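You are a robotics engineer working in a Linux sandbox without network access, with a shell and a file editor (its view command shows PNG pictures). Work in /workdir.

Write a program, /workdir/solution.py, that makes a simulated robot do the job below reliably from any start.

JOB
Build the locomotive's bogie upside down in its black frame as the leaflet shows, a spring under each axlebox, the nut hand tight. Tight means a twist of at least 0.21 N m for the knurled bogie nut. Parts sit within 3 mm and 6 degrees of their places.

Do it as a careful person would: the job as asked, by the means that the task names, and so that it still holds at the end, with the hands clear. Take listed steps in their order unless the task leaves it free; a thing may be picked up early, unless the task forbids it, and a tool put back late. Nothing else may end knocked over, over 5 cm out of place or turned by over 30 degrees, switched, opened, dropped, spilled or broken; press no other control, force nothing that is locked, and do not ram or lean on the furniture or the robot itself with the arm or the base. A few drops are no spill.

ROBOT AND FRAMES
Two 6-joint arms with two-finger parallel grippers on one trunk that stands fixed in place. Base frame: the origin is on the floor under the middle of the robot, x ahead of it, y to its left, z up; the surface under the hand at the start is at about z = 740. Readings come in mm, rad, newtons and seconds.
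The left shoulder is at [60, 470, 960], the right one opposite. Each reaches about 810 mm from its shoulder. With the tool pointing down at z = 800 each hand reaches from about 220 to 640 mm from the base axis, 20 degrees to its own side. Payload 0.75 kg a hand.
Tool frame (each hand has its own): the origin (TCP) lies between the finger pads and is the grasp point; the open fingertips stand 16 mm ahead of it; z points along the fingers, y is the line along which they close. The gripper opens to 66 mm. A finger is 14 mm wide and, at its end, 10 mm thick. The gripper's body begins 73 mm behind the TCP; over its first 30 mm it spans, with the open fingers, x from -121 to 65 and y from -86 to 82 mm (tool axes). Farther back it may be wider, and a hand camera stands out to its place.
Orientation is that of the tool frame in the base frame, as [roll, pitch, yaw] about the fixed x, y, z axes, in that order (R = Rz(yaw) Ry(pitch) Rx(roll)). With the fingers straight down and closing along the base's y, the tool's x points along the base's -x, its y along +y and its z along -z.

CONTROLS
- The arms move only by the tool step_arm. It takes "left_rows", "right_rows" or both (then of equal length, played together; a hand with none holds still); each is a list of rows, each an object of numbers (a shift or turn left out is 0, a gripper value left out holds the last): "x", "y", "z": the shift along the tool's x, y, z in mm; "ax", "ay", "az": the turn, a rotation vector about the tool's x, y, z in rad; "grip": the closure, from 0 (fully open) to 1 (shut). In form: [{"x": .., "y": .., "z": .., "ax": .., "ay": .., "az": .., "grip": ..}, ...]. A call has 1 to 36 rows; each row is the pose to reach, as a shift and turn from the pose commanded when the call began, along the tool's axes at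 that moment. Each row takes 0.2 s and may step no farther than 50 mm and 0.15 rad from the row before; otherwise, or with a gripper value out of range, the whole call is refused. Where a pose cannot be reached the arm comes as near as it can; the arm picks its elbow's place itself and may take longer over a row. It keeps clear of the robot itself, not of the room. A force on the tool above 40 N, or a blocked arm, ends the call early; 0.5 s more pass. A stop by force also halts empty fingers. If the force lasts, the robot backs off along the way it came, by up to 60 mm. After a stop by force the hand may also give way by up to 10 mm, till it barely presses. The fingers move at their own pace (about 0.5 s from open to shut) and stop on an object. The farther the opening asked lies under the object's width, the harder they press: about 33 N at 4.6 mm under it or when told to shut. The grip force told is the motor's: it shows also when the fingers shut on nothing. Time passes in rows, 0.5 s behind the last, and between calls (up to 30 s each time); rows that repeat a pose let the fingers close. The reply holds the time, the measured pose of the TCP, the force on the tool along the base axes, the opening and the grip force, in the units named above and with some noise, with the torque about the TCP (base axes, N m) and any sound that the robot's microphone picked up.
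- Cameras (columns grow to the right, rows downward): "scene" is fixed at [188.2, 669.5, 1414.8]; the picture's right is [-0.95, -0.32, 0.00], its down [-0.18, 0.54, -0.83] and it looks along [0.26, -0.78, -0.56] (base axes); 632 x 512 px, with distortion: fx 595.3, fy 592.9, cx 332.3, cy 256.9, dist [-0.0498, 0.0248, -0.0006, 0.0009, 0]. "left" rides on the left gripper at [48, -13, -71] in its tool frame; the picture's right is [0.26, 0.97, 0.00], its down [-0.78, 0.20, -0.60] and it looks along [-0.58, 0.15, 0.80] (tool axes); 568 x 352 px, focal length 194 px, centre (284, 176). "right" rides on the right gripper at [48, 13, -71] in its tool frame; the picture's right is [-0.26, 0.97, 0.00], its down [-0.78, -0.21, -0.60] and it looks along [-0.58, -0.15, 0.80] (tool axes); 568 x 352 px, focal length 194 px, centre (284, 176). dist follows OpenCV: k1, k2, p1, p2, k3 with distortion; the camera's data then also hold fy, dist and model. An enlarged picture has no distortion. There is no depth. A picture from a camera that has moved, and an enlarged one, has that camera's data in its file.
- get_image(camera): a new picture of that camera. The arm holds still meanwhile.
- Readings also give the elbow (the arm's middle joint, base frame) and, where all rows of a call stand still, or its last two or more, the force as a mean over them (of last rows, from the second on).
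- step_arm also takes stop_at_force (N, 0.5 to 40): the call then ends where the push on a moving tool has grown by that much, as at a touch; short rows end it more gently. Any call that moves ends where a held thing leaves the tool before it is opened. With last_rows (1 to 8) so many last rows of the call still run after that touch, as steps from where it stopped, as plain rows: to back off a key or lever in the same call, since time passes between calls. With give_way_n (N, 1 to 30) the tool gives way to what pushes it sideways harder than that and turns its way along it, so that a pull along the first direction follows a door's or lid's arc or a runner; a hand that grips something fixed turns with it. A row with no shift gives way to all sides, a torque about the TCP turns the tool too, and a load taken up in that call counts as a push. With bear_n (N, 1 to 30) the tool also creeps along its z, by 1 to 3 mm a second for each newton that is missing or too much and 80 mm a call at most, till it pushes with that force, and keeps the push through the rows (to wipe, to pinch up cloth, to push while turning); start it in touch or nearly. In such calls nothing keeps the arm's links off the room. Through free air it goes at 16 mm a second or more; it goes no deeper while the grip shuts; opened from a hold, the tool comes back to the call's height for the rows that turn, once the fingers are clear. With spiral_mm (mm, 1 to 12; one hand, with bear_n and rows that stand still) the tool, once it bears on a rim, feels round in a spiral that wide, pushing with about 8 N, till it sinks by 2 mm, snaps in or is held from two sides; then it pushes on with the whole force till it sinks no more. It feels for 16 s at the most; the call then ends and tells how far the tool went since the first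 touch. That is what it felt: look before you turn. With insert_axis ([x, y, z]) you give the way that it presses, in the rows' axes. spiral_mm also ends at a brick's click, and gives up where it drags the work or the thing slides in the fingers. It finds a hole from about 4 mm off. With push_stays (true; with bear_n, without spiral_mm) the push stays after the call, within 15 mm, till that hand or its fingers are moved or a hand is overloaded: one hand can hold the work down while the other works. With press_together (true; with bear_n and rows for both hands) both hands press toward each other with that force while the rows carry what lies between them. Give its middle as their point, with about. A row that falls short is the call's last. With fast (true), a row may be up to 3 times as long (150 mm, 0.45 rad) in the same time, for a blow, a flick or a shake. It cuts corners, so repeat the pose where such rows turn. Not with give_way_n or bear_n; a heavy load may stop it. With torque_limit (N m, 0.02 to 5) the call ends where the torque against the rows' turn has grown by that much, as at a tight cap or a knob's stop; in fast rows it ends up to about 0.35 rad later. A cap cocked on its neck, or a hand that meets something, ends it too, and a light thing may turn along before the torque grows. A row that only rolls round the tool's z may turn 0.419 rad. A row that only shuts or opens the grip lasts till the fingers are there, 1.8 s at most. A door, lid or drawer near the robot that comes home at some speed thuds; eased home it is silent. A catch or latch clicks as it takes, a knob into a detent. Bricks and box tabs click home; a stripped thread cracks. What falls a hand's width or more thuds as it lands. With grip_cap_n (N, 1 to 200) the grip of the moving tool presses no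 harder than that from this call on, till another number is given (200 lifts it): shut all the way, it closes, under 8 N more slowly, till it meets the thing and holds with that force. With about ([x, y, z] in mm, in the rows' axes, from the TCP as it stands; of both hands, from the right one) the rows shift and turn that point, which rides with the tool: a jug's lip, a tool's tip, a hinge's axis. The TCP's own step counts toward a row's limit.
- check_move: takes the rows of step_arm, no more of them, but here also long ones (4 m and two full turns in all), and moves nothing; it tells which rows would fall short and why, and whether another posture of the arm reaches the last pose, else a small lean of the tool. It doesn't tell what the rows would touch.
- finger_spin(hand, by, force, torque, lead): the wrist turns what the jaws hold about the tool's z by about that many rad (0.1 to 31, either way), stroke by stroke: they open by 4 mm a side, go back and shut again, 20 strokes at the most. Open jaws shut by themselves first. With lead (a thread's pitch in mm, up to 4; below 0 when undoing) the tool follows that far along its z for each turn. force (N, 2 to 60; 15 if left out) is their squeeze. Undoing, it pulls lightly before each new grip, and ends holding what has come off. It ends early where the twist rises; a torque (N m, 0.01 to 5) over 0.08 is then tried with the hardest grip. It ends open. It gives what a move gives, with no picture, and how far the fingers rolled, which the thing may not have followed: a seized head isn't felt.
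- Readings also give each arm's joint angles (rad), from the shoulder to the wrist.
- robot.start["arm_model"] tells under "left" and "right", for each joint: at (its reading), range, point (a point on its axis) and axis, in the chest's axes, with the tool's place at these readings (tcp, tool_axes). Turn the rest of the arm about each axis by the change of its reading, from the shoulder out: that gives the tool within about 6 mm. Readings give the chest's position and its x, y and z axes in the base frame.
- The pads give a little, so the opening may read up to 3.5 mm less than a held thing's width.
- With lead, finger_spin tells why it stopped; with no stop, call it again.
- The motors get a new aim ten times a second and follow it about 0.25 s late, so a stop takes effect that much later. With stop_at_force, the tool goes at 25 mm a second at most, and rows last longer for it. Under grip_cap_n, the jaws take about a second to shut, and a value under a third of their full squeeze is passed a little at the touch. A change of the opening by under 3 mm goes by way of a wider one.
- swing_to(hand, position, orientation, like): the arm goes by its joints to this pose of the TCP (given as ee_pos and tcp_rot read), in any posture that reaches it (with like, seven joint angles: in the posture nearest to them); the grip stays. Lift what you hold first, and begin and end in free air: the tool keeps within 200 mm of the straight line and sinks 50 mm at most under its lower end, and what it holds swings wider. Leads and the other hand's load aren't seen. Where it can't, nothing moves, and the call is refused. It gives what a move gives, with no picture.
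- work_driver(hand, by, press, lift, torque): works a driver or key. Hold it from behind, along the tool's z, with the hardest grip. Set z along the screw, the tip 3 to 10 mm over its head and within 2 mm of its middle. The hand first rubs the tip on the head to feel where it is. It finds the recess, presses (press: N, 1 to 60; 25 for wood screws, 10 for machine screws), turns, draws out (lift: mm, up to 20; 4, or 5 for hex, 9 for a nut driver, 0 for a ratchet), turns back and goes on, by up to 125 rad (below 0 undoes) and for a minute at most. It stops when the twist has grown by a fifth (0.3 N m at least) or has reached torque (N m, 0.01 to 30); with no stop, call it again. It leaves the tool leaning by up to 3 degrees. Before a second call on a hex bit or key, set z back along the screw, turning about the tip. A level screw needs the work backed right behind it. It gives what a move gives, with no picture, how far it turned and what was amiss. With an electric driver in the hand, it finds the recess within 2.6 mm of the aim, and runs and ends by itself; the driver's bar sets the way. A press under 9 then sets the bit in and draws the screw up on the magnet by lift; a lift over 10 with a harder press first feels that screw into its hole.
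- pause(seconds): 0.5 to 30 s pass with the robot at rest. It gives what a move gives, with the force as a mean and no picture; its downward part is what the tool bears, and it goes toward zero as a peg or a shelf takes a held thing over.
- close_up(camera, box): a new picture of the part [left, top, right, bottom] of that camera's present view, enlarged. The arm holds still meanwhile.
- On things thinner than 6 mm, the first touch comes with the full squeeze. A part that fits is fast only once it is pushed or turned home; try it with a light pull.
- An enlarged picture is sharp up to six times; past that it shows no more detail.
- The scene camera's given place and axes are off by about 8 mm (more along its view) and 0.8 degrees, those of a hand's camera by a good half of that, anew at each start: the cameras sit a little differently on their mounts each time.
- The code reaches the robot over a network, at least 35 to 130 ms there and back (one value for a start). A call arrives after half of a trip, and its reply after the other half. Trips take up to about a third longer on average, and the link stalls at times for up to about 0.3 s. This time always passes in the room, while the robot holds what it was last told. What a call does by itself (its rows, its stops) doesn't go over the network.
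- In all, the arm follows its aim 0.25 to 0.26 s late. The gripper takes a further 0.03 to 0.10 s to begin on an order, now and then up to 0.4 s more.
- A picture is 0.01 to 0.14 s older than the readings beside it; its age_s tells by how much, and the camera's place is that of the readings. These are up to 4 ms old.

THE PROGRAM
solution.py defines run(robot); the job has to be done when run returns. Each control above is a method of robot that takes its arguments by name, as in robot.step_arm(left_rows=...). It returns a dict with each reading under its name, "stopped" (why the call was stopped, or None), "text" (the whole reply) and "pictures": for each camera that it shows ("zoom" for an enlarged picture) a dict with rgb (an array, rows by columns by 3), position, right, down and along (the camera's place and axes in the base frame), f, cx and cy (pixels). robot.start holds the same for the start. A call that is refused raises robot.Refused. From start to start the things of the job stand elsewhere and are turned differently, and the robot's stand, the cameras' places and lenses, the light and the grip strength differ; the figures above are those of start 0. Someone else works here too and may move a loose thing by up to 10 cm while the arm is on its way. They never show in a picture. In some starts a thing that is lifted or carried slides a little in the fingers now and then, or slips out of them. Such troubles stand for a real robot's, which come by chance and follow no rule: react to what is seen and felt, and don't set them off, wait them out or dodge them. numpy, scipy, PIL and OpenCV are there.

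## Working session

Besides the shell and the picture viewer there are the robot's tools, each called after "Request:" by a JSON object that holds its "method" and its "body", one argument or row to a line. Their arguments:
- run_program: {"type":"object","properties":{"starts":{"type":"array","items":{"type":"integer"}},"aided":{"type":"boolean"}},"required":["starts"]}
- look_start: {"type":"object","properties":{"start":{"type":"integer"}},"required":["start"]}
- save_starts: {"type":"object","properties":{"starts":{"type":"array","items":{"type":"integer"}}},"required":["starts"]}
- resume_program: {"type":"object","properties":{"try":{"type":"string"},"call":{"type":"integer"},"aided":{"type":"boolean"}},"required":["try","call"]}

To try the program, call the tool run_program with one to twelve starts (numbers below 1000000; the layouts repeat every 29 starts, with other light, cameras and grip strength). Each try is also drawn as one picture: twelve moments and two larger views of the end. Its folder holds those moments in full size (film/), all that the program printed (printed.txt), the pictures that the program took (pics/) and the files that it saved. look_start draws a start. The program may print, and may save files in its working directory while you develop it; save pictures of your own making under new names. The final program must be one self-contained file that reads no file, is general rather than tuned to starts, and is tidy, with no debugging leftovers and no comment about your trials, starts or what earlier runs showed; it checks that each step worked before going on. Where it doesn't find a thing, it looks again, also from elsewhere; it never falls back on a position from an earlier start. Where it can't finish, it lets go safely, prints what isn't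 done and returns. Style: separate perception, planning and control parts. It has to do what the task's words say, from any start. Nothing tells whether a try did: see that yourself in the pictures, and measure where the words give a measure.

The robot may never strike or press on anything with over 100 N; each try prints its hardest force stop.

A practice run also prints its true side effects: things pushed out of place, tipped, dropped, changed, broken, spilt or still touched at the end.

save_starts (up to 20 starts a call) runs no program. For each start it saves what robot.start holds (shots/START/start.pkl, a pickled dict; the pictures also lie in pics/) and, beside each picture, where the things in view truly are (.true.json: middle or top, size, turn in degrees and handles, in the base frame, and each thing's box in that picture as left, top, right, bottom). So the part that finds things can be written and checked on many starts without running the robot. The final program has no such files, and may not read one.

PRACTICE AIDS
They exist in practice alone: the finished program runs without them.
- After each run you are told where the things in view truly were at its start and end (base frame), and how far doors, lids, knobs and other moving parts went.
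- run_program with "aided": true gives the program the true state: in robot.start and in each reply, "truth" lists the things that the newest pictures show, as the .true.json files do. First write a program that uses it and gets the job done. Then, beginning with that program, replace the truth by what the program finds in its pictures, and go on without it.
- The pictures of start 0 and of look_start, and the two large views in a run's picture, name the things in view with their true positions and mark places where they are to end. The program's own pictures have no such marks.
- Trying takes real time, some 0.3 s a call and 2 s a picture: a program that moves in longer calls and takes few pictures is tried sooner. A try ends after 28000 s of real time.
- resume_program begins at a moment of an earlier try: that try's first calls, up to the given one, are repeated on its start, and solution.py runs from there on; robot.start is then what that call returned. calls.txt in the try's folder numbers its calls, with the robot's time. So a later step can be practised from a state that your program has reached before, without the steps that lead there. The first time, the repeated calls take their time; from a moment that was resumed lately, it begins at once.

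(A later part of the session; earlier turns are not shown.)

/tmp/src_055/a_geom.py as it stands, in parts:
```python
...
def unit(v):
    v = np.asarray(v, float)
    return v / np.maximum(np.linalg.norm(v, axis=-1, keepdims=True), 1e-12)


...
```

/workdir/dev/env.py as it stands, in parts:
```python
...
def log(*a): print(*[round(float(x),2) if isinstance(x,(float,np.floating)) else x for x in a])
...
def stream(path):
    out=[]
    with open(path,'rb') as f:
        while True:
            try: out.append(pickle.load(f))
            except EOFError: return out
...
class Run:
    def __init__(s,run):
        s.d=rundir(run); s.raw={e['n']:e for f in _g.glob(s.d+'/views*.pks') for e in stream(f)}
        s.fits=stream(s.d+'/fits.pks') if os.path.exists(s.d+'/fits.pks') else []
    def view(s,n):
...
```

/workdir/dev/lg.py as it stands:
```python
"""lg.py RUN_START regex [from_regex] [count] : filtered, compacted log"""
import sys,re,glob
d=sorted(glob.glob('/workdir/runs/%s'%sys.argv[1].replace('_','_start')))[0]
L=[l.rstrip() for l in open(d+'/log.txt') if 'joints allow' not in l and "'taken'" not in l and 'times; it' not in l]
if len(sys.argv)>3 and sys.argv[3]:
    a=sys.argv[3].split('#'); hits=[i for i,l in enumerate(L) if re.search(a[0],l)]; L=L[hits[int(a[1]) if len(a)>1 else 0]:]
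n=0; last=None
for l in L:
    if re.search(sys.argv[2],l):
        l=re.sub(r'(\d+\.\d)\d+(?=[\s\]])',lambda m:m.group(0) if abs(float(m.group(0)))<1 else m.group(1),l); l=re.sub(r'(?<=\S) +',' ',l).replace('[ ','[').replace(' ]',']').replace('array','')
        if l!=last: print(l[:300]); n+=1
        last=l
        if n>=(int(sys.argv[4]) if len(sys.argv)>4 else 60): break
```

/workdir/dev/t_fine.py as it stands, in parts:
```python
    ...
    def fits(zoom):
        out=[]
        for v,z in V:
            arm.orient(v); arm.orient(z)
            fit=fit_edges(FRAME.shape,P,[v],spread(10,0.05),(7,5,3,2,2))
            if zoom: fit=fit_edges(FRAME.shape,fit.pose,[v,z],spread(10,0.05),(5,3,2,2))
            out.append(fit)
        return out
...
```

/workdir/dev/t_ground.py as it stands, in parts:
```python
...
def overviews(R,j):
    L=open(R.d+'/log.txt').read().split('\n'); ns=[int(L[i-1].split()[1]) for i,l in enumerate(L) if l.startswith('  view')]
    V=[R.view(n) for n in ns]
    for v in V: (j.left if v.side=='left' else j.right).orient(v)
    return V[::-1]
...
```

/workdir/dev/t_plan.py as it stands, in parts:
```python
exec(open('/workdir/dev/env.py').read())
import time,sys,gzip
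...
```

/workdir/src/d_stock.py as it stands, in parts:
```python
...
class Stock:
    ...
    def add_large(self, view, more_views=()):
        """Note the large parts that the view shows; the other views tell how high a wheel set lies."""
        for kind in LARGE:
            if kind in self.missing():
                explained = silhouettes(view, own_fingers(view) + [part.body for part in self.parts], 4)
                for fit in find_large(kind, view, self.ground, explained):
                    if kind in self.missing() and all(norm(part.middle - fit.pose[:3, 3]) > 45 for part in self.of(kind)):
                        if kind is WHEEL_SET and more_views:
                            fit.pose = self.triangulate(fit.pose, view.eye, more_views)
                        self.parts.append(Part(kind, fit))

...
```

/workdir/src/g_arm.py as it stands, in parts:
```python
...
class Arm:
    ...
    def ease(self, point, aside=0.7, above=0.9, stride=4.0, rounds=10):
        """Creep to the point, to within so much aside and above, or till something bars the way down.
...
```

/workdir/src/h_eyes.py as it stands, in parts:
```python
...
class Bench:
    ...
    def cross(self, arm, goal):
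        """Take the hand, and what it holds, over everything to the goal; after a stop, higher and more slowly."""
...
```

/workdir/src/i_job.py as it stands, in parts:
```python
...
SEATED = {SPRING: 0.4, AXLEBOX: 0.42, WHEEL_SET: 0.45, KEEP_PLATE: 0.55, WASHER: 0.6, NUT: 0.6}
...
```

View /tmp/a.png

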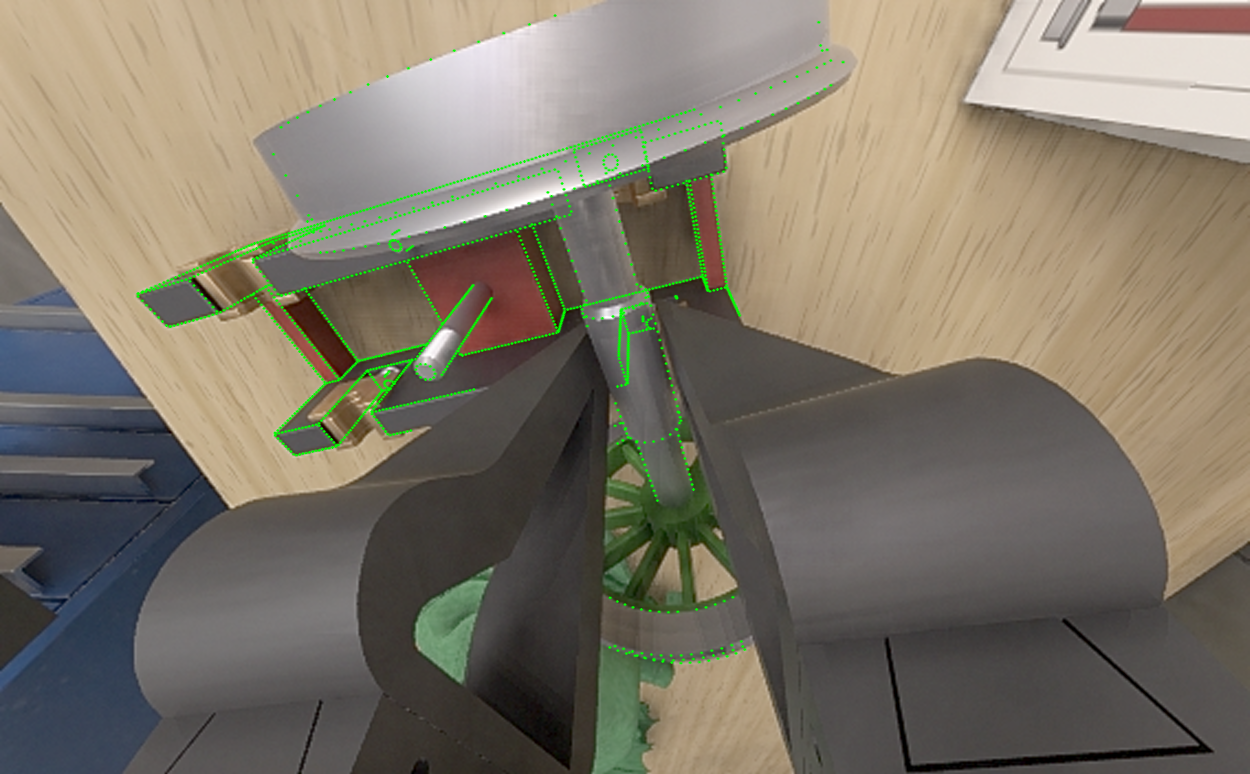

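```bash
cd /workdir && cat > /tmp/wb.py <<'E'
exec(open('/workdir/dev/env.py').read())
import re
def arr(s): return np.array([float(x) for x in s.split()])
def vecs(l): return [arr(x) for x in re.findall(r'\[([^\],]*)\]',l)]
for d in sorted(_g.glob('runs/055_*')+_g.glob('runs/062_*')):
    L=open(d+'/log.txt').read().split('\n'); name=os.path.basename(d).replace('_start','_')
    raw=None; kind=None
    for i,l in enumerate(L):
        if l.startswith('PLAN'): kind=l[5:14]; view=None; down=None; ease=[]; barred=0; plan=l; after=[]
        if kind!='wheel set': continue
        if l.startswith('    view'): last=int(l.split()[1])
        if l.startswith('  held'): view=last; hs=float(l.split()[1]); ease=[]
        if l.startswith('  frame') and down is None: fv=last; fr=l.split()[0]
        if l.startswith('      rows'):
            if down is None: before=vecs(l)[0]
            else: after.append(vecs(l)[0])
        if l.startswith('    ease') and down is None: ease.append(vecs(l)[1])
        if l.startswith('  down'): down=float(l.split()[1])
        if l.startswith('  SEATED') and down and view:
            if raw is None: raw={e['n']:(e['tool'],e['camera']) for f in _g.glob(d+'/views*.pks') for e in stream(f)}; fits=stream(d+'/fits.pks')
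            T=raw[view][0]; off=vecs(l)[0]
            held=[f for f in fits if f[0]==view][0][2]; ax=held[:3,2]*np.sign(held[:3,2]@T[:3,0])
            F0=[f for f in fits if f[0]<=fv and f[1]=='frame'][-1][2]; F1=[f for f in fits if f[0]<=last and f[1]=='frame'][-1][2]
            tilt=np.cross(off[3:],ax)[2]; rad_=unit((T[:3,3]-(60,-470,0))*(1,1,0))
            print(name,'axial %5.1f'%(off[:3]@ax),'resid %5.2f'%-(ease[-1]@ax),'release',np.array([(a-before)@ax for a in after[:2]]),'dz',np.array([(a-before)[2] for a in after[:2]]),'radial %5.2f'%(ax@rad_),'axtilt %5.2f'%np.degrees(ax[2]),'ftilt %5.2f'%np.degrees(F0[:3,2]@ax),'fz %.1f'%(F0[2,3]-F1[2,3]),'dF %5.2f'%((F1-F0)[:3,3]@ax),fr, 'HUNG' if abs(tilt)>3.5 else '')
            view=None
E
python3 /tmp/wb.py 2>&1 | cut -c1-190; grep -n "def move_frame" -A12 src/d_stock.py; grep -n "def refit_frame" -A14 src/d_stock.py;  grep -n "def fit_bogie" -A10 src/d_stock.py
```

```text
055_46 axial   1.1 resid -0.26 release [0.57 1.98] dz [-2.5  -2.41] radial -0.69 axtilt -1.14 ftilt -0.99 fz -3.2 dF -0.69 frame? 
055_46 axial   0.9 resid  0.87 release [ 0.06 -0.16] dz [-1.9 -1.9] radial -0.88 axtilt -1.97 ftilt -0.51 fz -0.9 dF  0.41 frame 
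055_49 axial   3.4 resid  0.29 release [ 0.18 -0.63] dz [-2.08 -5.57] radial  0.13 axtilt  0.24 ftilt  0.78 fz -1.7 dF -1.11 frame HUNG
055_49 axial   0.8 resid  0.12 release [0.45 0.43] dz [-6.33 -6.29] radial -0.12 axtilt -0.20 ftilt  0.08 fz 0.5 dF -0.26 frame 
055_49 axial  -0.4 resid  0.66 release [-0.67 -1.89] dz [-1.89 -2.97] radial  0.15 axtilt -0.20 ftilt  0.01 fz 3.0 dF -0.77 frame? 
055_50 axial  -0.6 resid -0.39 release [-0.54 -1.3 ] dz [-3.13 -4.97] radial  0.35 axtilt -0.45 ftilt -0.58 fz -1.1 dF  0.22 frame 
055_50 axial  -0.6 resid  0.15 release [-1.05 -1.68] dz [-2.69 -3.4 ] radial  0.47 axtilt  0.18 ftilt -0.26 fz 0.7 dF -3.78 frame? 
055_51 axial  -0.6 resid -0.57 release [-0.03 -0.15] dz [-5.44 -4.12] radial -0.15 axtilt  0.41 ftilt  0.15 fz -0.8 dF -0.94 frame 
055_51 axial   3.1 resid  0.30 release [0.34 0.81] dz [-3.71 -5.99] radial -0.17 axtilt -1.05 ftilt -1.46 fz 0.2 dF -0.46 frame HUNG
055_51 axial   0.0 resid -0.44 release [-0.18  0.16] dz [-2.18 -5.04] radial -0.18 axtilt  0.35 ftilt -0.11 fz -0.3 dF -0.71 frame 
055_51 axial   3.4 resid -0.04 release [0.37 0.52] dz [-1.86 -5.88] radial -0.29 axtilt  0.66 ftilt  0.29 fz -0.2 dF -0.62 frame HUNG
055_51 axial   3.4 resid  0.07 release [0.8  0.82] dz [-2.46 -5.5 ] radial -0.28 axtilt  0.27 ftilt -0.10 fz -0.0 dF -0.57 frame HUNG
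055_51 axial   3.0 resid -0.73 release [0.74 0.36] dz [-1.59 -3.63] radial -0.28 axtilt  0.48 ftilt  0.12 fz 0.1 dF -0.49 frame HUNG
055_51 axial   3.1 resid -0.05 release [1.22 0.08] dz [-2.75 -4.41] radial -0.27 axtilt  0.64 ftilt  0.36 fz 0.2 dF -0.31 frame HUNG
055_53 axial   0.7 resid  1.02 release [0.7 1. ] dz [-5.11 -5.3 ] radial -0.86 axtilt -0.40 ftilt -0.31 fz -0.1 dF  0.26 frame 
055_53 axial   1.5 resid -0.60 release [1.59 1.46] dz [-3.97 -4.07] radial -0.96 axtilt -0.10 ftilt  0.49 fz 0.2 dF  0.01 frame 
055_54 axial   1.0 resid -0.61 release [1.62 3.16] dz [-2.87 -3.34] radial -0.97 axtilt -0.89 ftilt -0.56 fz 0.8 dF  0.71 frame 
055_54 axial   1.4 resid  0.51 release [0.98 0.48] dz [-3.26 -3.17] radial -0.84 axtilt -0.07 ftilt  0.20 fz -1.7 dF  0.12 frame 
055_55 axial   0.3 resid -0.72 release [ 0.4  -0.47] dz [-2.18 -2.02] radial -0.65 axtilt -0.02 ftilt -0.05 fz 0.3 dF -0.54 frame 
055_55 axial   1.2 resid  0.13 release [0.22 4.07] dz [-5.62 -6.23] radial -0.51 axtilt -0.24 ftilt -0.01 fz -1.2 dF -0.12 frame 
055_56 axial   0.7 resid  0.00 release [0.59 0.6 ] dz [-4.5  -4.53] radial -1.00 axtilt -1.09 ftilt -0.58 fz 0.6 dF  0.80 frame 
055_56 axial   1.1 resid -0.65 release [1.39 1.26] dz [-5.58 -5.69] radial -0.96 axtilt -0.10 ftilt  0.35 fz -0.7 dF -0.50 frame 
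055_57 axial  -0.5 resid -0.40 release [0.19 0.28] dz [-4.71 -5.1 ] radial -0.05 axtilt  0.08 ftilt -0.05 fz -0.5 dF -0.03 frame 
055_57 axial   1.2 resid  0.04 release [-0.39 -0.76] dz [-2.15 -2.03] radial  0.08 axtilt -0.98 ftilt -0.27 fz -1.2 dF -0.69 frame 
062_58 axial   0.9 resid  0.83 release [ 0.15 -0.95] dz [-2.53 -2.84] radial -0.58 axtilt -0.52 ftilt -0.42 fz 1.6 dF -0.33 frame 
062_58 axial   1.6 resid  0.16 release [ 0.81 -1.03] dz [-4.81 -5.33] radial -0.47 axtilt -0.71 ftilt -0.06 fz -0.7 dF  0.07 frame 
062_59 axial   0.5 resid  0.63 release [0.36 0.77] dz [-7.96 -8.87] radial -0.68 axtilt -0.68 ftilt -0.32 fz -0.0 dF  0.12 frame 
062_59 axial   2.8 resid -0.00 release [-0.03  2.22] dz [-3.73 -7.69] radial -0.79 axtilt -0.21 ftilt  0.08 fz -0.5 dF  0.00 frame HUNG
062_60 axial  -1.1 resid -0.64 release [-0.33 -0.54] dz [-7.1  -7.09] radial  0.20 axtilt  0.28 ftilt  0.07 fz 0.7 dF -0.08 frame 
062_60 axial   1.7 resid  0.36 release [0.   0.24] dz [-1.61 -6.27] radial -0.35 axtilt -0.59 ftilt  0.16 fz 0.7 dF -0.10 frame HUNG
062_61 axial  -0.1 resid  0.92 release [0.67 1.23] dz [-2.73 -2.63] radial -0.88 axtilt -0.18 ftilt  0.16 fz 0.8 dF -0.16 frame 
062_61 axial  -0.4 resid -0.14 release [1.29 2.27] dz [-3.03 -3.16] radial -0.98 axtilt  0.04 ftilt  0.48 fz 0.1 dF  0.05 frame 
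062_62 axial   2.5 resid  0.17 release [-0.07 -0.41] dz [-1.11 -1.2 ] radial -0.98 axtilt -0.68 ftilt -0.32 fz -0.1 dF  0.30 frame HUNG
062_62 axial   1.9 resid  0.44 release [-0.14 -0.43] dz [-0.31 -0.1 ] radial -0.88 axtilt -0.29 ftilt -0.30 fz -1.5 dF -0.10 frame HUNG
062_63 axial   0.4 resid  0.13 release [0.06 1.1 ] dz [-2.57 -2.87] radial -0.92 axtilt -0.67 ftilt -0.56 fz 0.0 dF  0.37 frame 
062_63 axial   0.8 resid -0.09 release [0.89 0.96] dz [-5.43 -5.54] radial -1.00 axtilt  0.80 ftilt  0.45 fz -1.7 dF -0.86 frame 
062_64 axial   0.8 resid  0.36 release [0.49 0.87] dz [-4.08 -4.48] radial -0.35 axtilt -0.55 ftilt -0.19 fz -0.7 dF  0.46 frame 
062_64 axial   0.8 resid  0.11 release [0.43 0.35] dz [-2.39 -2.49] radial  0.50 axtilt -0.94 ftilt -0.52 fz -0.3 dF -0.52 frame 
062_65 axial   1.4 resid  0.39 release [0.12 0.17] dz [-4.32 -4.92] radial -0.06 axtilt -0.28 ftilt -0.08 fz -0.0 dF -0.41 frame HUNG
062_65 axial   0.3 resid  0.27 release [-0.36 -0.36] dz [-2.69 -3.97] radial  0.07 axtilt -0.30 ftilt  0.41 fz 0.6 dF  0.13 frame? 
062_66 axial  -0.1 resid  1.13 release [-0.21 -0.74] dz [-2.35 -2.67] radial -0.58 axtilt  0.01 ftilt -0.42 fz -0.1 dF  0.77 frame 
062_67 axial  -1.4 resid -1.71 release [-1.26 -1.24] dz [-5.62 -5.62] radial -0.19 axtilt  0.27 ftilt  0.16 fz -1.1 dF -0.94 frame HUNG
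062_67 axial   0.1 resid -0.65 release [1.11 1.51] dz [-4.83 -5.84] radial -0.13 axtilt -1.19 ftilt -0.83 fz 0.1 dF -0.69 frame 
50:    def move_frame(self, place):
51-        self.frame.pose = place
52-        for part in self.parts:
53-            if part.seat:
54-                part.pose = place @ part.seat.pose
55-
56-    def move_board(self, place):
57-        change = place @ inverse(self.ground.board)
58-        for part in self.loose():
59-            if self.ground.beyond_board(part.middle) < 0:
60-                part.pose = change @ part.pose
61-        self.ground.board = place
62-
130:    def refit_frame(self, views):
131-        """The fit of the frame near where it was last seen; the first view is a wide one."""
132-        frame = self.frame
133-        wide = views[0].screened([part.body for part in self.loose()], 2.0).screened([part.body for part in self.riders()])
134-        expected = flat_pose(*frame.middle[:2], yaw_of(frame.pose))
135-        fit = fit_edges(FRAME.shape, frame.pose, [wide], FRAME_NEARBY, (7, 5, 3, 2), expected)
136-        if fit.score < SURE[FRAME] + 0.1:
137-            slid = slide_search(FRAME.shape, frame.pose, wide, 25 * wide.scale_at(frame.middle)).pose
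138-            fit = max(fit, fit_edges(FRAME.shape, slid, [wide], FRAME_NEARBY, (14, 10, 7, 5, 3, 2), expected), key=lambda fit: fit.score)
139-        fit.pose = self.fit_bogie(fit.pose, views, (4, 3, 3)).pose
140-        return fit
141-
142-    def refit_board(self, view):
143-        view = view.screened(self.room().bodies).showing(greenness(view), 0.3)
144-        return fit_edges(BOARD, self.ground.board, [view], LYING_FLAT, (16, 12, 9, 6, 4, 3, 2, 2))
146:    def fit_bogie(self, start, views, reaches):
147-        """The fit of the frame together with the parts that show in it."""
148-        whole = Group([(FRAME.shape, np.eye(4))] + [(part.kind.shape, part.seat.pose) for part in self.riders()])
149-        views = [view.screened([part.body for part in self.loose()], 3.0) for view in views]
150-        return fit_edges(whole, start, views, FRAME_NEARBY, reaches, flat_pose(*self.frame.middle[:2], yaw_of(self.frame.pose)))
151-
152-    def fit_seated(self, part, view):
153-        """The fit of a part near where it should sit; a wheel set may also hang by one hub on its axlebox."""
154-        view, shape, reaches = view.screened(self.room(part).bodies), part.kind.shape, (10, 7, 5, 3, 3, 2)
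155-        fit = fit_edges(shape, part.pose, [view], spread(3, 0.1), reaches)
156-        slid = slide_search(shape, part.pose, view, 6 * view.scale_at(part.middle)).pose
```

```bash
cd /workdir && cat dev/t_plan.py; python3 dev/lg.py 062_60 'PLAN|heave|grip|LEAVE|TROUBLE|LOST|sight|!!|rows|BARRED' 'PLAN keep plate' 44 | cut -c1-170 | tail -32; grep -n "class Kind" -A42 src/b_shapes.py | cut -d- -f2-
```

```text
exec(open('/workdir/dev/env.py').read())
import time,sys,gzip
def topmap(S,part=None,half=170,k=1.0):
    c=part.middle if part else vec(470,0,0); n=int(2*half*k); im=np.full((n,n,3),200,np.uint8)
    px=lambda p: np.round(np.c_[(c[1]-p[:,1])*k+n/2,(c[0]-p[:,0])*k+n/2]).astype(np.int32)
    u,v=np.meshgrid(np.arange(n),np.arange(n)); G=np.dstack([c[0]-(v-n/2)/k,c[1]-(u-n/2)/k])
    im[~at(S.ground.open,G)]=(120,120,160); im[S.ground.beyond_board(G)<0]=(110,160,130)
    for sh,pl in [(FIXTURES,S.ground.board)]+[p.body for p in S.parts]:
        for h in sh.hulls: cv2.fillConvexPoly(im,cv2.convexHull(px(apply(pl,h))),(255,0,0) if part and pl is part.pose else (60,60,60))
    return im
if __name__=='__main__':
  import os; SH=vec(*eval(os.environ.get('SHIFT','0,0')),0)
  for n in map(int,sys.argv[1:]):
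    j=load_job('/workdir/dev/stock%d.pk'%n); S=j.stock; j.planner=Planner(S,j.left,j.right); j.search=lambda *a:None
    for p in S.parts: p.misses=0; p.pose=shifted(p.pose,SH)
    S.ground.board=shifted(S.ground.board,SH)
    out=[]; T0=time.time(); L=log; log=lambda *a:None; nm=0
    for si,seat in enumerate(seats_in_order()):
        if not any(p.kind is seat.kind for p in S.loose()): continue
        for k in range(12):
            t=time.time()
            try:
                m=j.choose(seat)
                if not m: raise Trouble()
            except Trouble as e:
                p=[p for p in S.loose() if p.kind is seat.kind][0]
                out.append('[%s %s %.0fs]'%(seat.kind.name,np.round(p.middle),time.time()-t))
                pickle.dump(None,open('/tmp/x','wb'))
                with gzip.open('/tmp/fail_%d_%d.pk'%(n,si),'wb',compresslevel=1) as f: j.search=None; _P(f).dump((j,seat,p)); j.search=lambda *a:None
                p.seat=seat; S.move_frame(S.frame.pose); break
            m.goal=m.goal; ln=np.degrees(lean_of(np.array([m.pick,m.goal@m.grasp]))); nm+=1
            if m.cost>float(os.environ.get('SHOW',3.2)) or m.part.kind is not seat.kind or k>3: out.append('%s%s(%d,%d)%s c%.1f l%d/%d w%d;'%(m.arm.side[0].upper(),m.part.kind.name[:2],*m.start[:2,3],'' if m.seat else '>(%d,%d)'%tuple(m.goal[:2,3])+'S'*m.askew,m.cost,*ln,m.width))
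            if m.part.kind in (FRAME,PARTS_BOARD): j.planner.dragged[m.part.kind]=j.planner.dragged[m.part.kind]+(m.goal-m.start)[:3,3]; S.relocate(m.part.kind,m.goal); continue
            if m.seat: m.part.seat=seat; S.move_frame(S.frame.pose); break
            m.part.pose=levelled(m.part.kind,m.goal); m.part.pose=raised(m.part.pose,-S.ground.float_of(*m.part.body))
        else: out.append('[LOOP]')
    print(n,'%.0fs'%(time.time()-T0),nm,'moves',' '.join(out),flush=True)
      rows 490 right 2 [484.3 -79.9 775.9] 26.1
      rows 491 right 2 [483.8 -80.6 776.6] 11.4
  grip -0.37 11.4 12.0 [-0.78 -0.52 0.39 -0.38 -0.02 0.45]
      rows 492 right 2 [483.8 -80.5 777.1] 11.4
      rows 493 right 2 [483.8 -80.8 778.3] 11.4
      rows 494 right 2 [483.6 -80.9 783.1] 11.4
    heave [0.26 0.31 3.9] [21.0, 19.1, -9.3]
      rows 495 right 2 [483.2 -81.3 786.1] 11.4
    heave [0.63 0.72 1.0] [18.2, 15.9, -9.5]
      rows 496 right 30 [562.3 -448.4 777.5] 11.4
      rows 498 right 5 [565.7 -447.2 764.6] 11.4
      rows 499 right 2 [566.0 -447.1 758.1] 11.4
      rows 500 right 2 [567.6 -449.7 758.0] 11.4
      rows 501 right 2 [566.8 -450.7 755.1] 11.4
      rows 502 right 2 [567.5 -450.7 755.4] 20.7
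      rows 503 right 5 [565.3 -452.3 776.7] 20.6
PLAN wheel set left table [549.4 170.0 790.9] [416. 176. 788.6] cost 2.2 lean [27.2 22.5] 13.0 27.0 33.0 [0. 0. 6.] t 779.5 cpu 140.1
      rows 504 left 2 [315.8 470.2 1016.1] 39.3
      rows 505 right 18 [321.8 -473.8 1014.8] 20.6
      rows 506 left 19 [535.4 162.5 868.6] 39.3
  sight 0.66 False [550. 169.5 790.7] [0.51 -0.43 -0.15]
      rows 508 left 2 [535.7 162.9 869.1] 27.2
      rows 509 left 8 [543.2 170.5 804.8] 27.2
      rows 510 left 2 [547.3 170.1 800.9] 27.2
      rows 511 left 2 [549.5 170.0 798.2] 27.2
      rows 512 left 2 [547.2 171.4 795.6] 27.0
      rows 513 left 2 [548.6 171.1 797.7] 12.5
  grip -0.44 12.5 13.0 [0.95 0.15 1.6 -0.61 -0.39 0.23]
      rows 514 left 2 [548.7 171.1 797.7] 12.5
      rows 515 left 2 [551.3 171.4 802.6] 12.5
      rows 516 left 2 [549.8 170.5 810.5] 12.5
    heave [-1.1 0.64 -2.8] [1.2, -1.1, -13.8]
154:class Kind:
    """A sort of part.

    rests lists the ways it can lie, the wanted one first: the part's axis that then points up, and
    the span of turns on the table that look different. twins are the turns that leave it the same.
    """

    def __init__(self, name, shape, material, count, weight, rests, twins):
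        self.name, self.shape, self.material, self.count = name, shape, material, count
        self.weight, self.rests = weight, rests
        self.twins = np.array([pose(rotation=twin) for twin in twins])

    def lying(self, up, yaw):
        return rot_z(yaw) @ swing(up, EZ)

    def rest_of(self, place):
        """The index of the rest that the pose is nearest to, the part's axis for it, and the tilt from it."""
        ups = np.array([self.twins[:, :3, :3] @ up for up, _ in self.rests])
        level = ups @ place[2, :3]
        index, twin = np.unravel_index(level.argmax(), level.shape)
        return index, ups[index, twin], math.acos(min(1.0, level[index, twin]))


HALF, WHOLE = math.pi, 2 * math.pi
TWOFOLD = [np.eye(3), rot_z(HALF)]
ROUND = [rot_z(rad(a)) for a in range(0, 360, 15)]
ROUND_BOTH_WAYS = ROUND + [twin @ rot_x(HALF) for twin in ROUND]

PARTS_BOARD = Kind("parts board", BOARD, "mat", 1, 0.0, [(EZ, WHOLE)], [np.eye(3)])
FRAME = Kind("frame", frame_shape(), "red", 1, 0.0, [(EZ, HALF)], TWOFOLD)
SPRING = Kind("spring", spring_shape(), "steel", 4, 0.0, [(EZ, 0), (EX, HALF)], ROUND_BOTH_WAYS)
AXLEBOX = Kind("axlebox", axlebox_shape(), "bronze", 4, 0.5, [(EZ, HALF), (EY, WHOLE), (EX, WHOLE), (-EZ, HALF)], TWOFOLD)
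WHEEL_SET = Kind("wheel set", wheel_set_shape(), "green", 2, 4.2, [(EX, HALF), (EZ, 0)], ROUND_BOTH_WAYS)
KEEP_PLATE = Kind("keep plate", keep_plate_shape(), "steel", 1, 2.2, [(EZ, HALF), (-EZ, HALF)], TWOFOLD)
WASHER = Kind("washer", washer_shape(), "steel", 1, 0.1, [(EZ, 0)], ROUND_BOTH_WAYS)
NUT = Kind("nut", nut_shape(), "brass", 1, 0.6, [(EZ, 0), (EX, WHOLE), (-EZ, 0)], ROUND)
LARGE, SMALL = (FRAME, WHEEL_SET, KEEP_PLATE), (SPRING, AXLEBOX, WASHER, NUT)
```

```bash
cd /workdir && python3 dev/lg.py 062_60 'PLAN|heave|grip|LEAVE|TROUBLE|LOST|sight|!!|BARRED|SEATED|down|held' 'PLAN keep plate right seat' 40 | cut -c1-170; echo; python3 dev/lg.py 062_60 'PLAN' | cut -c1-120
```

```text
PLAN keep plate right seat [623.1 -448.5 744.] [517.9 -227.0 796.3] cost 0.97 lean [0. 0.61] 44.0 58.0 53.0 [0. -0. 13.] t 1283.8 cpu 190.6
  sight 0.8 True [622.8 -448.3 743.9] [-0.25 0.21 -0.06]
  grip -1.3 43.6 44.0 [-0.25 -0.28 -1.3 0.14 -0.69 -0.03]
  !! 749 step_arm stopped in row 2 (right hand): the held thing left the tool; the commanded {}
  LEAVE keep plate
TROUBLE the keep plate has left the fingers
LOST keep plate [626.9 -448.4 756.0]
PLAN keep plate right seat [628.0 -448.9 744.0] [517.7 -227.1 795.9] cost 0.99 lean [0.01 0.27] 44.0 58.0 53.0 [0. -0. 13.] t 1316.0 cpu 192.0
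  sight 0.79 True [627. -450.0 744.0] [-1.0 -1.0 0.05]
  grip 0.01 43.6 44.0 [0.65 1.2 -0.18 -0.07 -0.16 0.07]
    heave [-4.0 0.04 -4.2] [15.0, 0.4, -9.7]
  held 0.75 516 [0.45 0.04 4.0 0.36 0.59 0.13]
  held 0.74 516 [-0.09 0.01 0.18 -0.07 0.08 -0.02]
  BARRED 23.81
  held 0.72 516 [0.04 -0.01 -0.02 0.02 -0.06 0.04]
  down 0.97
  SEATED keep plate 0.85 704 [0.13 0.31 -0.09 -0.85 -0.17 0.41]
PLAN washer right seat [391.8 -45.1 759.9] [517.5 -226.9 806.7] cost 0.84 lean [0.02 0.2] 22.6 36.6 31.6 [0. 0. 13.6] t 1399.3 cpu 202.2
  sight 0.84 True [391.2 -45.9 759.9] [-0.63 -0.88 -0.]
  grip -1.4 21.2 22.6 [0.37 -0.01 -1.4 -0.22 -0.02 -0.23]
  held 0.71 152 [-0.51 -0. -0.48 -0.24 0.74 0.]
  held 0.71 152 [0.05 -0.01 -0.01 0.07 0.56 -0.]
  down 4.34
  SEATED washer 0.77 187 [-0.71 -0.18 0.62 -0.29 -0.54 -0.]
PLAN nut right seat [484.1 -127.8 759.] [518.0 -226.4 821.4] cost 0.21 lean [0.14 0.26] 27.8 41.8 36.8 [0. 0. 11.] t 1447.4 cpu 211.7
  sight 0.88 True [483.5 -128.2 759.0] [-0.63 -0.45 0.01]
  grip -1.1 26.5 27.8 [-0.29 -0.12 -0.82 0.43 -0.62 0.6]
  !! 856 step_arm stopped in row 10 (right hand): the held thing left the tool; the commanded {}
TROUBLE the nut has left the fingers
LOST nut [501.2 -176.6 854.7]
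PLAN nut right seat [488.0 -144.9 750.6] [518.0 -226.4 821.4] cost 2.1 lean [12.9 0.26] 27.8 41.8 36.8 [0. 0. 15.] t 1476.3 cpu 212.9
  sight 0.86 False [488.1 -145.6 750.8] [0.01 -0.7 0.22]
  grip 0.16 26.9 27.8 [-1.1 0.04 -0.48 -0.27 0.01 -0.08]
  held 0.72 192 [-0.54 0.07 0.27 -0.03 0.39 0.]
  held 0.74 192 [0.02 -0. -0.01 0.02 0.18 -0.]
  down 6.01
  !! 951 step_arm stopped in row 13 (right hand): the torque grew by the amount asked; the co {}
  !! 960 step_arm stopped in row 13 (right hand): the torque grew by the amount asked; the co {}
  !! 969 step_arm stopped in row 12 (right hand): the torque grew by the amount asked; the co {}

PLAN spring right seat [327.8 -105.3 747.] [572.4 -187.4 760.7] cost 1.4 lean [0.02 0.31] 11.7 25.7 20.7 [0. 0. 13.] t 1
PLAN spring right seat [347.5 -9.3 747.] [581.9 -245.7 760.7] cost 1.8 lean [0.07 0.24] 11.7 25.7 20.7 [-2.5 0. 13.] t 2
PLAN spring right seat [326.6 12.7 747.] [581.9 -245.7 760.7] cost 1.0 lean [0.03 0.24] 11.7 25.7 20.7 [0. 0. 13.] t 233
PLAN spring left table [344.9 113.4 747.] [416. -16. 757.] cost 0.96 lean [7.4 7.5] 11.7 25.7 20.7 [-2.5 0. 13.] t 172.1
PLAN spring right seat [415.5 -15.9 757.] [454.1 -207.4 760.4] cost 1.0 lean [0. 0.12] 11.7 25.7 20.7 [0. 0. 13.] t 302.
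PLAN spring left table [349.8 198.9 745.8] [416. -16. 763.3] cost 7.3 lean [37.5 32.5] 11.7 25.7 20.7 [6.5 0. 10.] t 336
PLAN spring right seat [415.5 -15.5 757.] [463.7 -266.9 761.4] cost 1.0 lean [0. 0.29] 11.7 25.7 20.7 [0. 0. 13.] t 390.
PLAN axlebox left table [431.3 104.3 761.0] [416. 0. 761.] cost 1.2 lean [7.3 7.5] 30.0 44.0 39.0 [-4.5 -0. 10.] t 433.2
PLAN axlebox right seat [415.2 1.2 761.] [572.8 -186.6 779.7] cost 1.6 lean [7.5 7.4] 18.6 26.6 27.6 [-0. 0. 17.] t 485.
PLAN axlebox left table [403.9 175.4 761.0] [416. 0. 761.] cost 1.2 lean [7.6 7.5] 30.0 44.0 39.0 [-4.5 0. 10.] t 531.0 
PLAN axlebox left table [408.7 179.4 760.7] [416. 0. 763.5] cost 5.4 lean [29.0 47.5] 30.0 44.0 39.0 [-6.5 0. 19.] t 629
PLAN axlebox right seat [415.9 -0.57 761.] [582.6 -245.2 779.0] cost 1.5 lean [7.5 7.6] 18.6 26.6 27.6 [0. 0. 14.] t 605
PLAN axlebox left table [320.9 237.3 751.0] [416. 0. 761.] cost 1.3 lean [7.3 7.5] 30.0 44.0 39.0 [4.5 0. 10.] t 677.7 c
PLAN axlebox right seat [416.9 -1.6 761.] [454.3 -207.3 778.9] cost 1.7 lean [7.5 7.6] 18.6 23.2 27.6 [0. 0. 11.] t 737.
PLAN keep plate right table [529.6 -49.0 764.0] [624. -448. 744.8] cost 3.3 lean [0.13 0.] 12.0 26.0 21.0 [-45. 30. 12.2
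PLAN wheel set left table [549.4 170.0 790.9] [416. 176. 788.6] cost 2.2 lean [27.2 22.5] 13.0 27.0 33.0 [0. 0. 6.] t 77
PLAN axlebox left table askew [645.4 154.3 750.9] [432. -16. 761.] cost 4.2 lean [30.0 30.] 33.6 41.6 42.6 [0. 0. 19.] t
PLAN axlebox right seat [432.3 -17.9 761.] [464.5 -266.4 779.0] cost 0.73 lean [7.5 7.3] 18.6 32.6 27.6 [0. 0. 11.] t 89
PLAN wheel set right seat [550.4 64.8 790.5] [577.4 -215.8 789.8] cost 7.6 lean [52.5 22.5] 11.0 25.0 31.0 [-4.0 -47.5 3
PLAN wheel set left table [416.4 175.1 788.6] [416. 32. 788.6] cost 1.1 lean [15. 21.0] 13.0 27.0 33.0 [0. 0. 6.] t 980.
PLAN wheel set right seat [416.4 31.3 788.6] [458.7 -237.1 789.7] cost 1.9 lean [21.0 15.] 13.0 27.0 33.0 [0. 0. 6.] t 1
PLAN keep plate right seat [623.1 -448.5 744.] [517.9 -227.0 796.3] cost 0.97 lean [0. 0.61] 44.0 58.0 53.0 [0. -0. 13.]
PLAN keep plate right seat [628.0 -448.9 744.0] [517.7 -227.1 795.9] cost 0.99 lean [0.01 0.27] 44.0 58.0 53.0 [0. -0. 1
PLAN washer right seat [391.8 -45.1 759.9] [517.5 -226.9 806.7] cost 0.84 lean [0.02 0.2] 22.6 36.6 31.6 [0. 0. 13.6] t 
PLAN nut right seat [484.1 -127.8 759.] [518.0 -226.4 821.4] cost 0.21 lean [0.14 0.26] 27.8 41.8 36.8 [0. 0. 11.] t 144
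PLAN nut right seat [488.0 -144.9 750.6] [518.0 -226.4 821.4] cost 2.1 lean [12.9 0.26] 27.8 41.8 36.8 [0. 0. 15.] t 147
```

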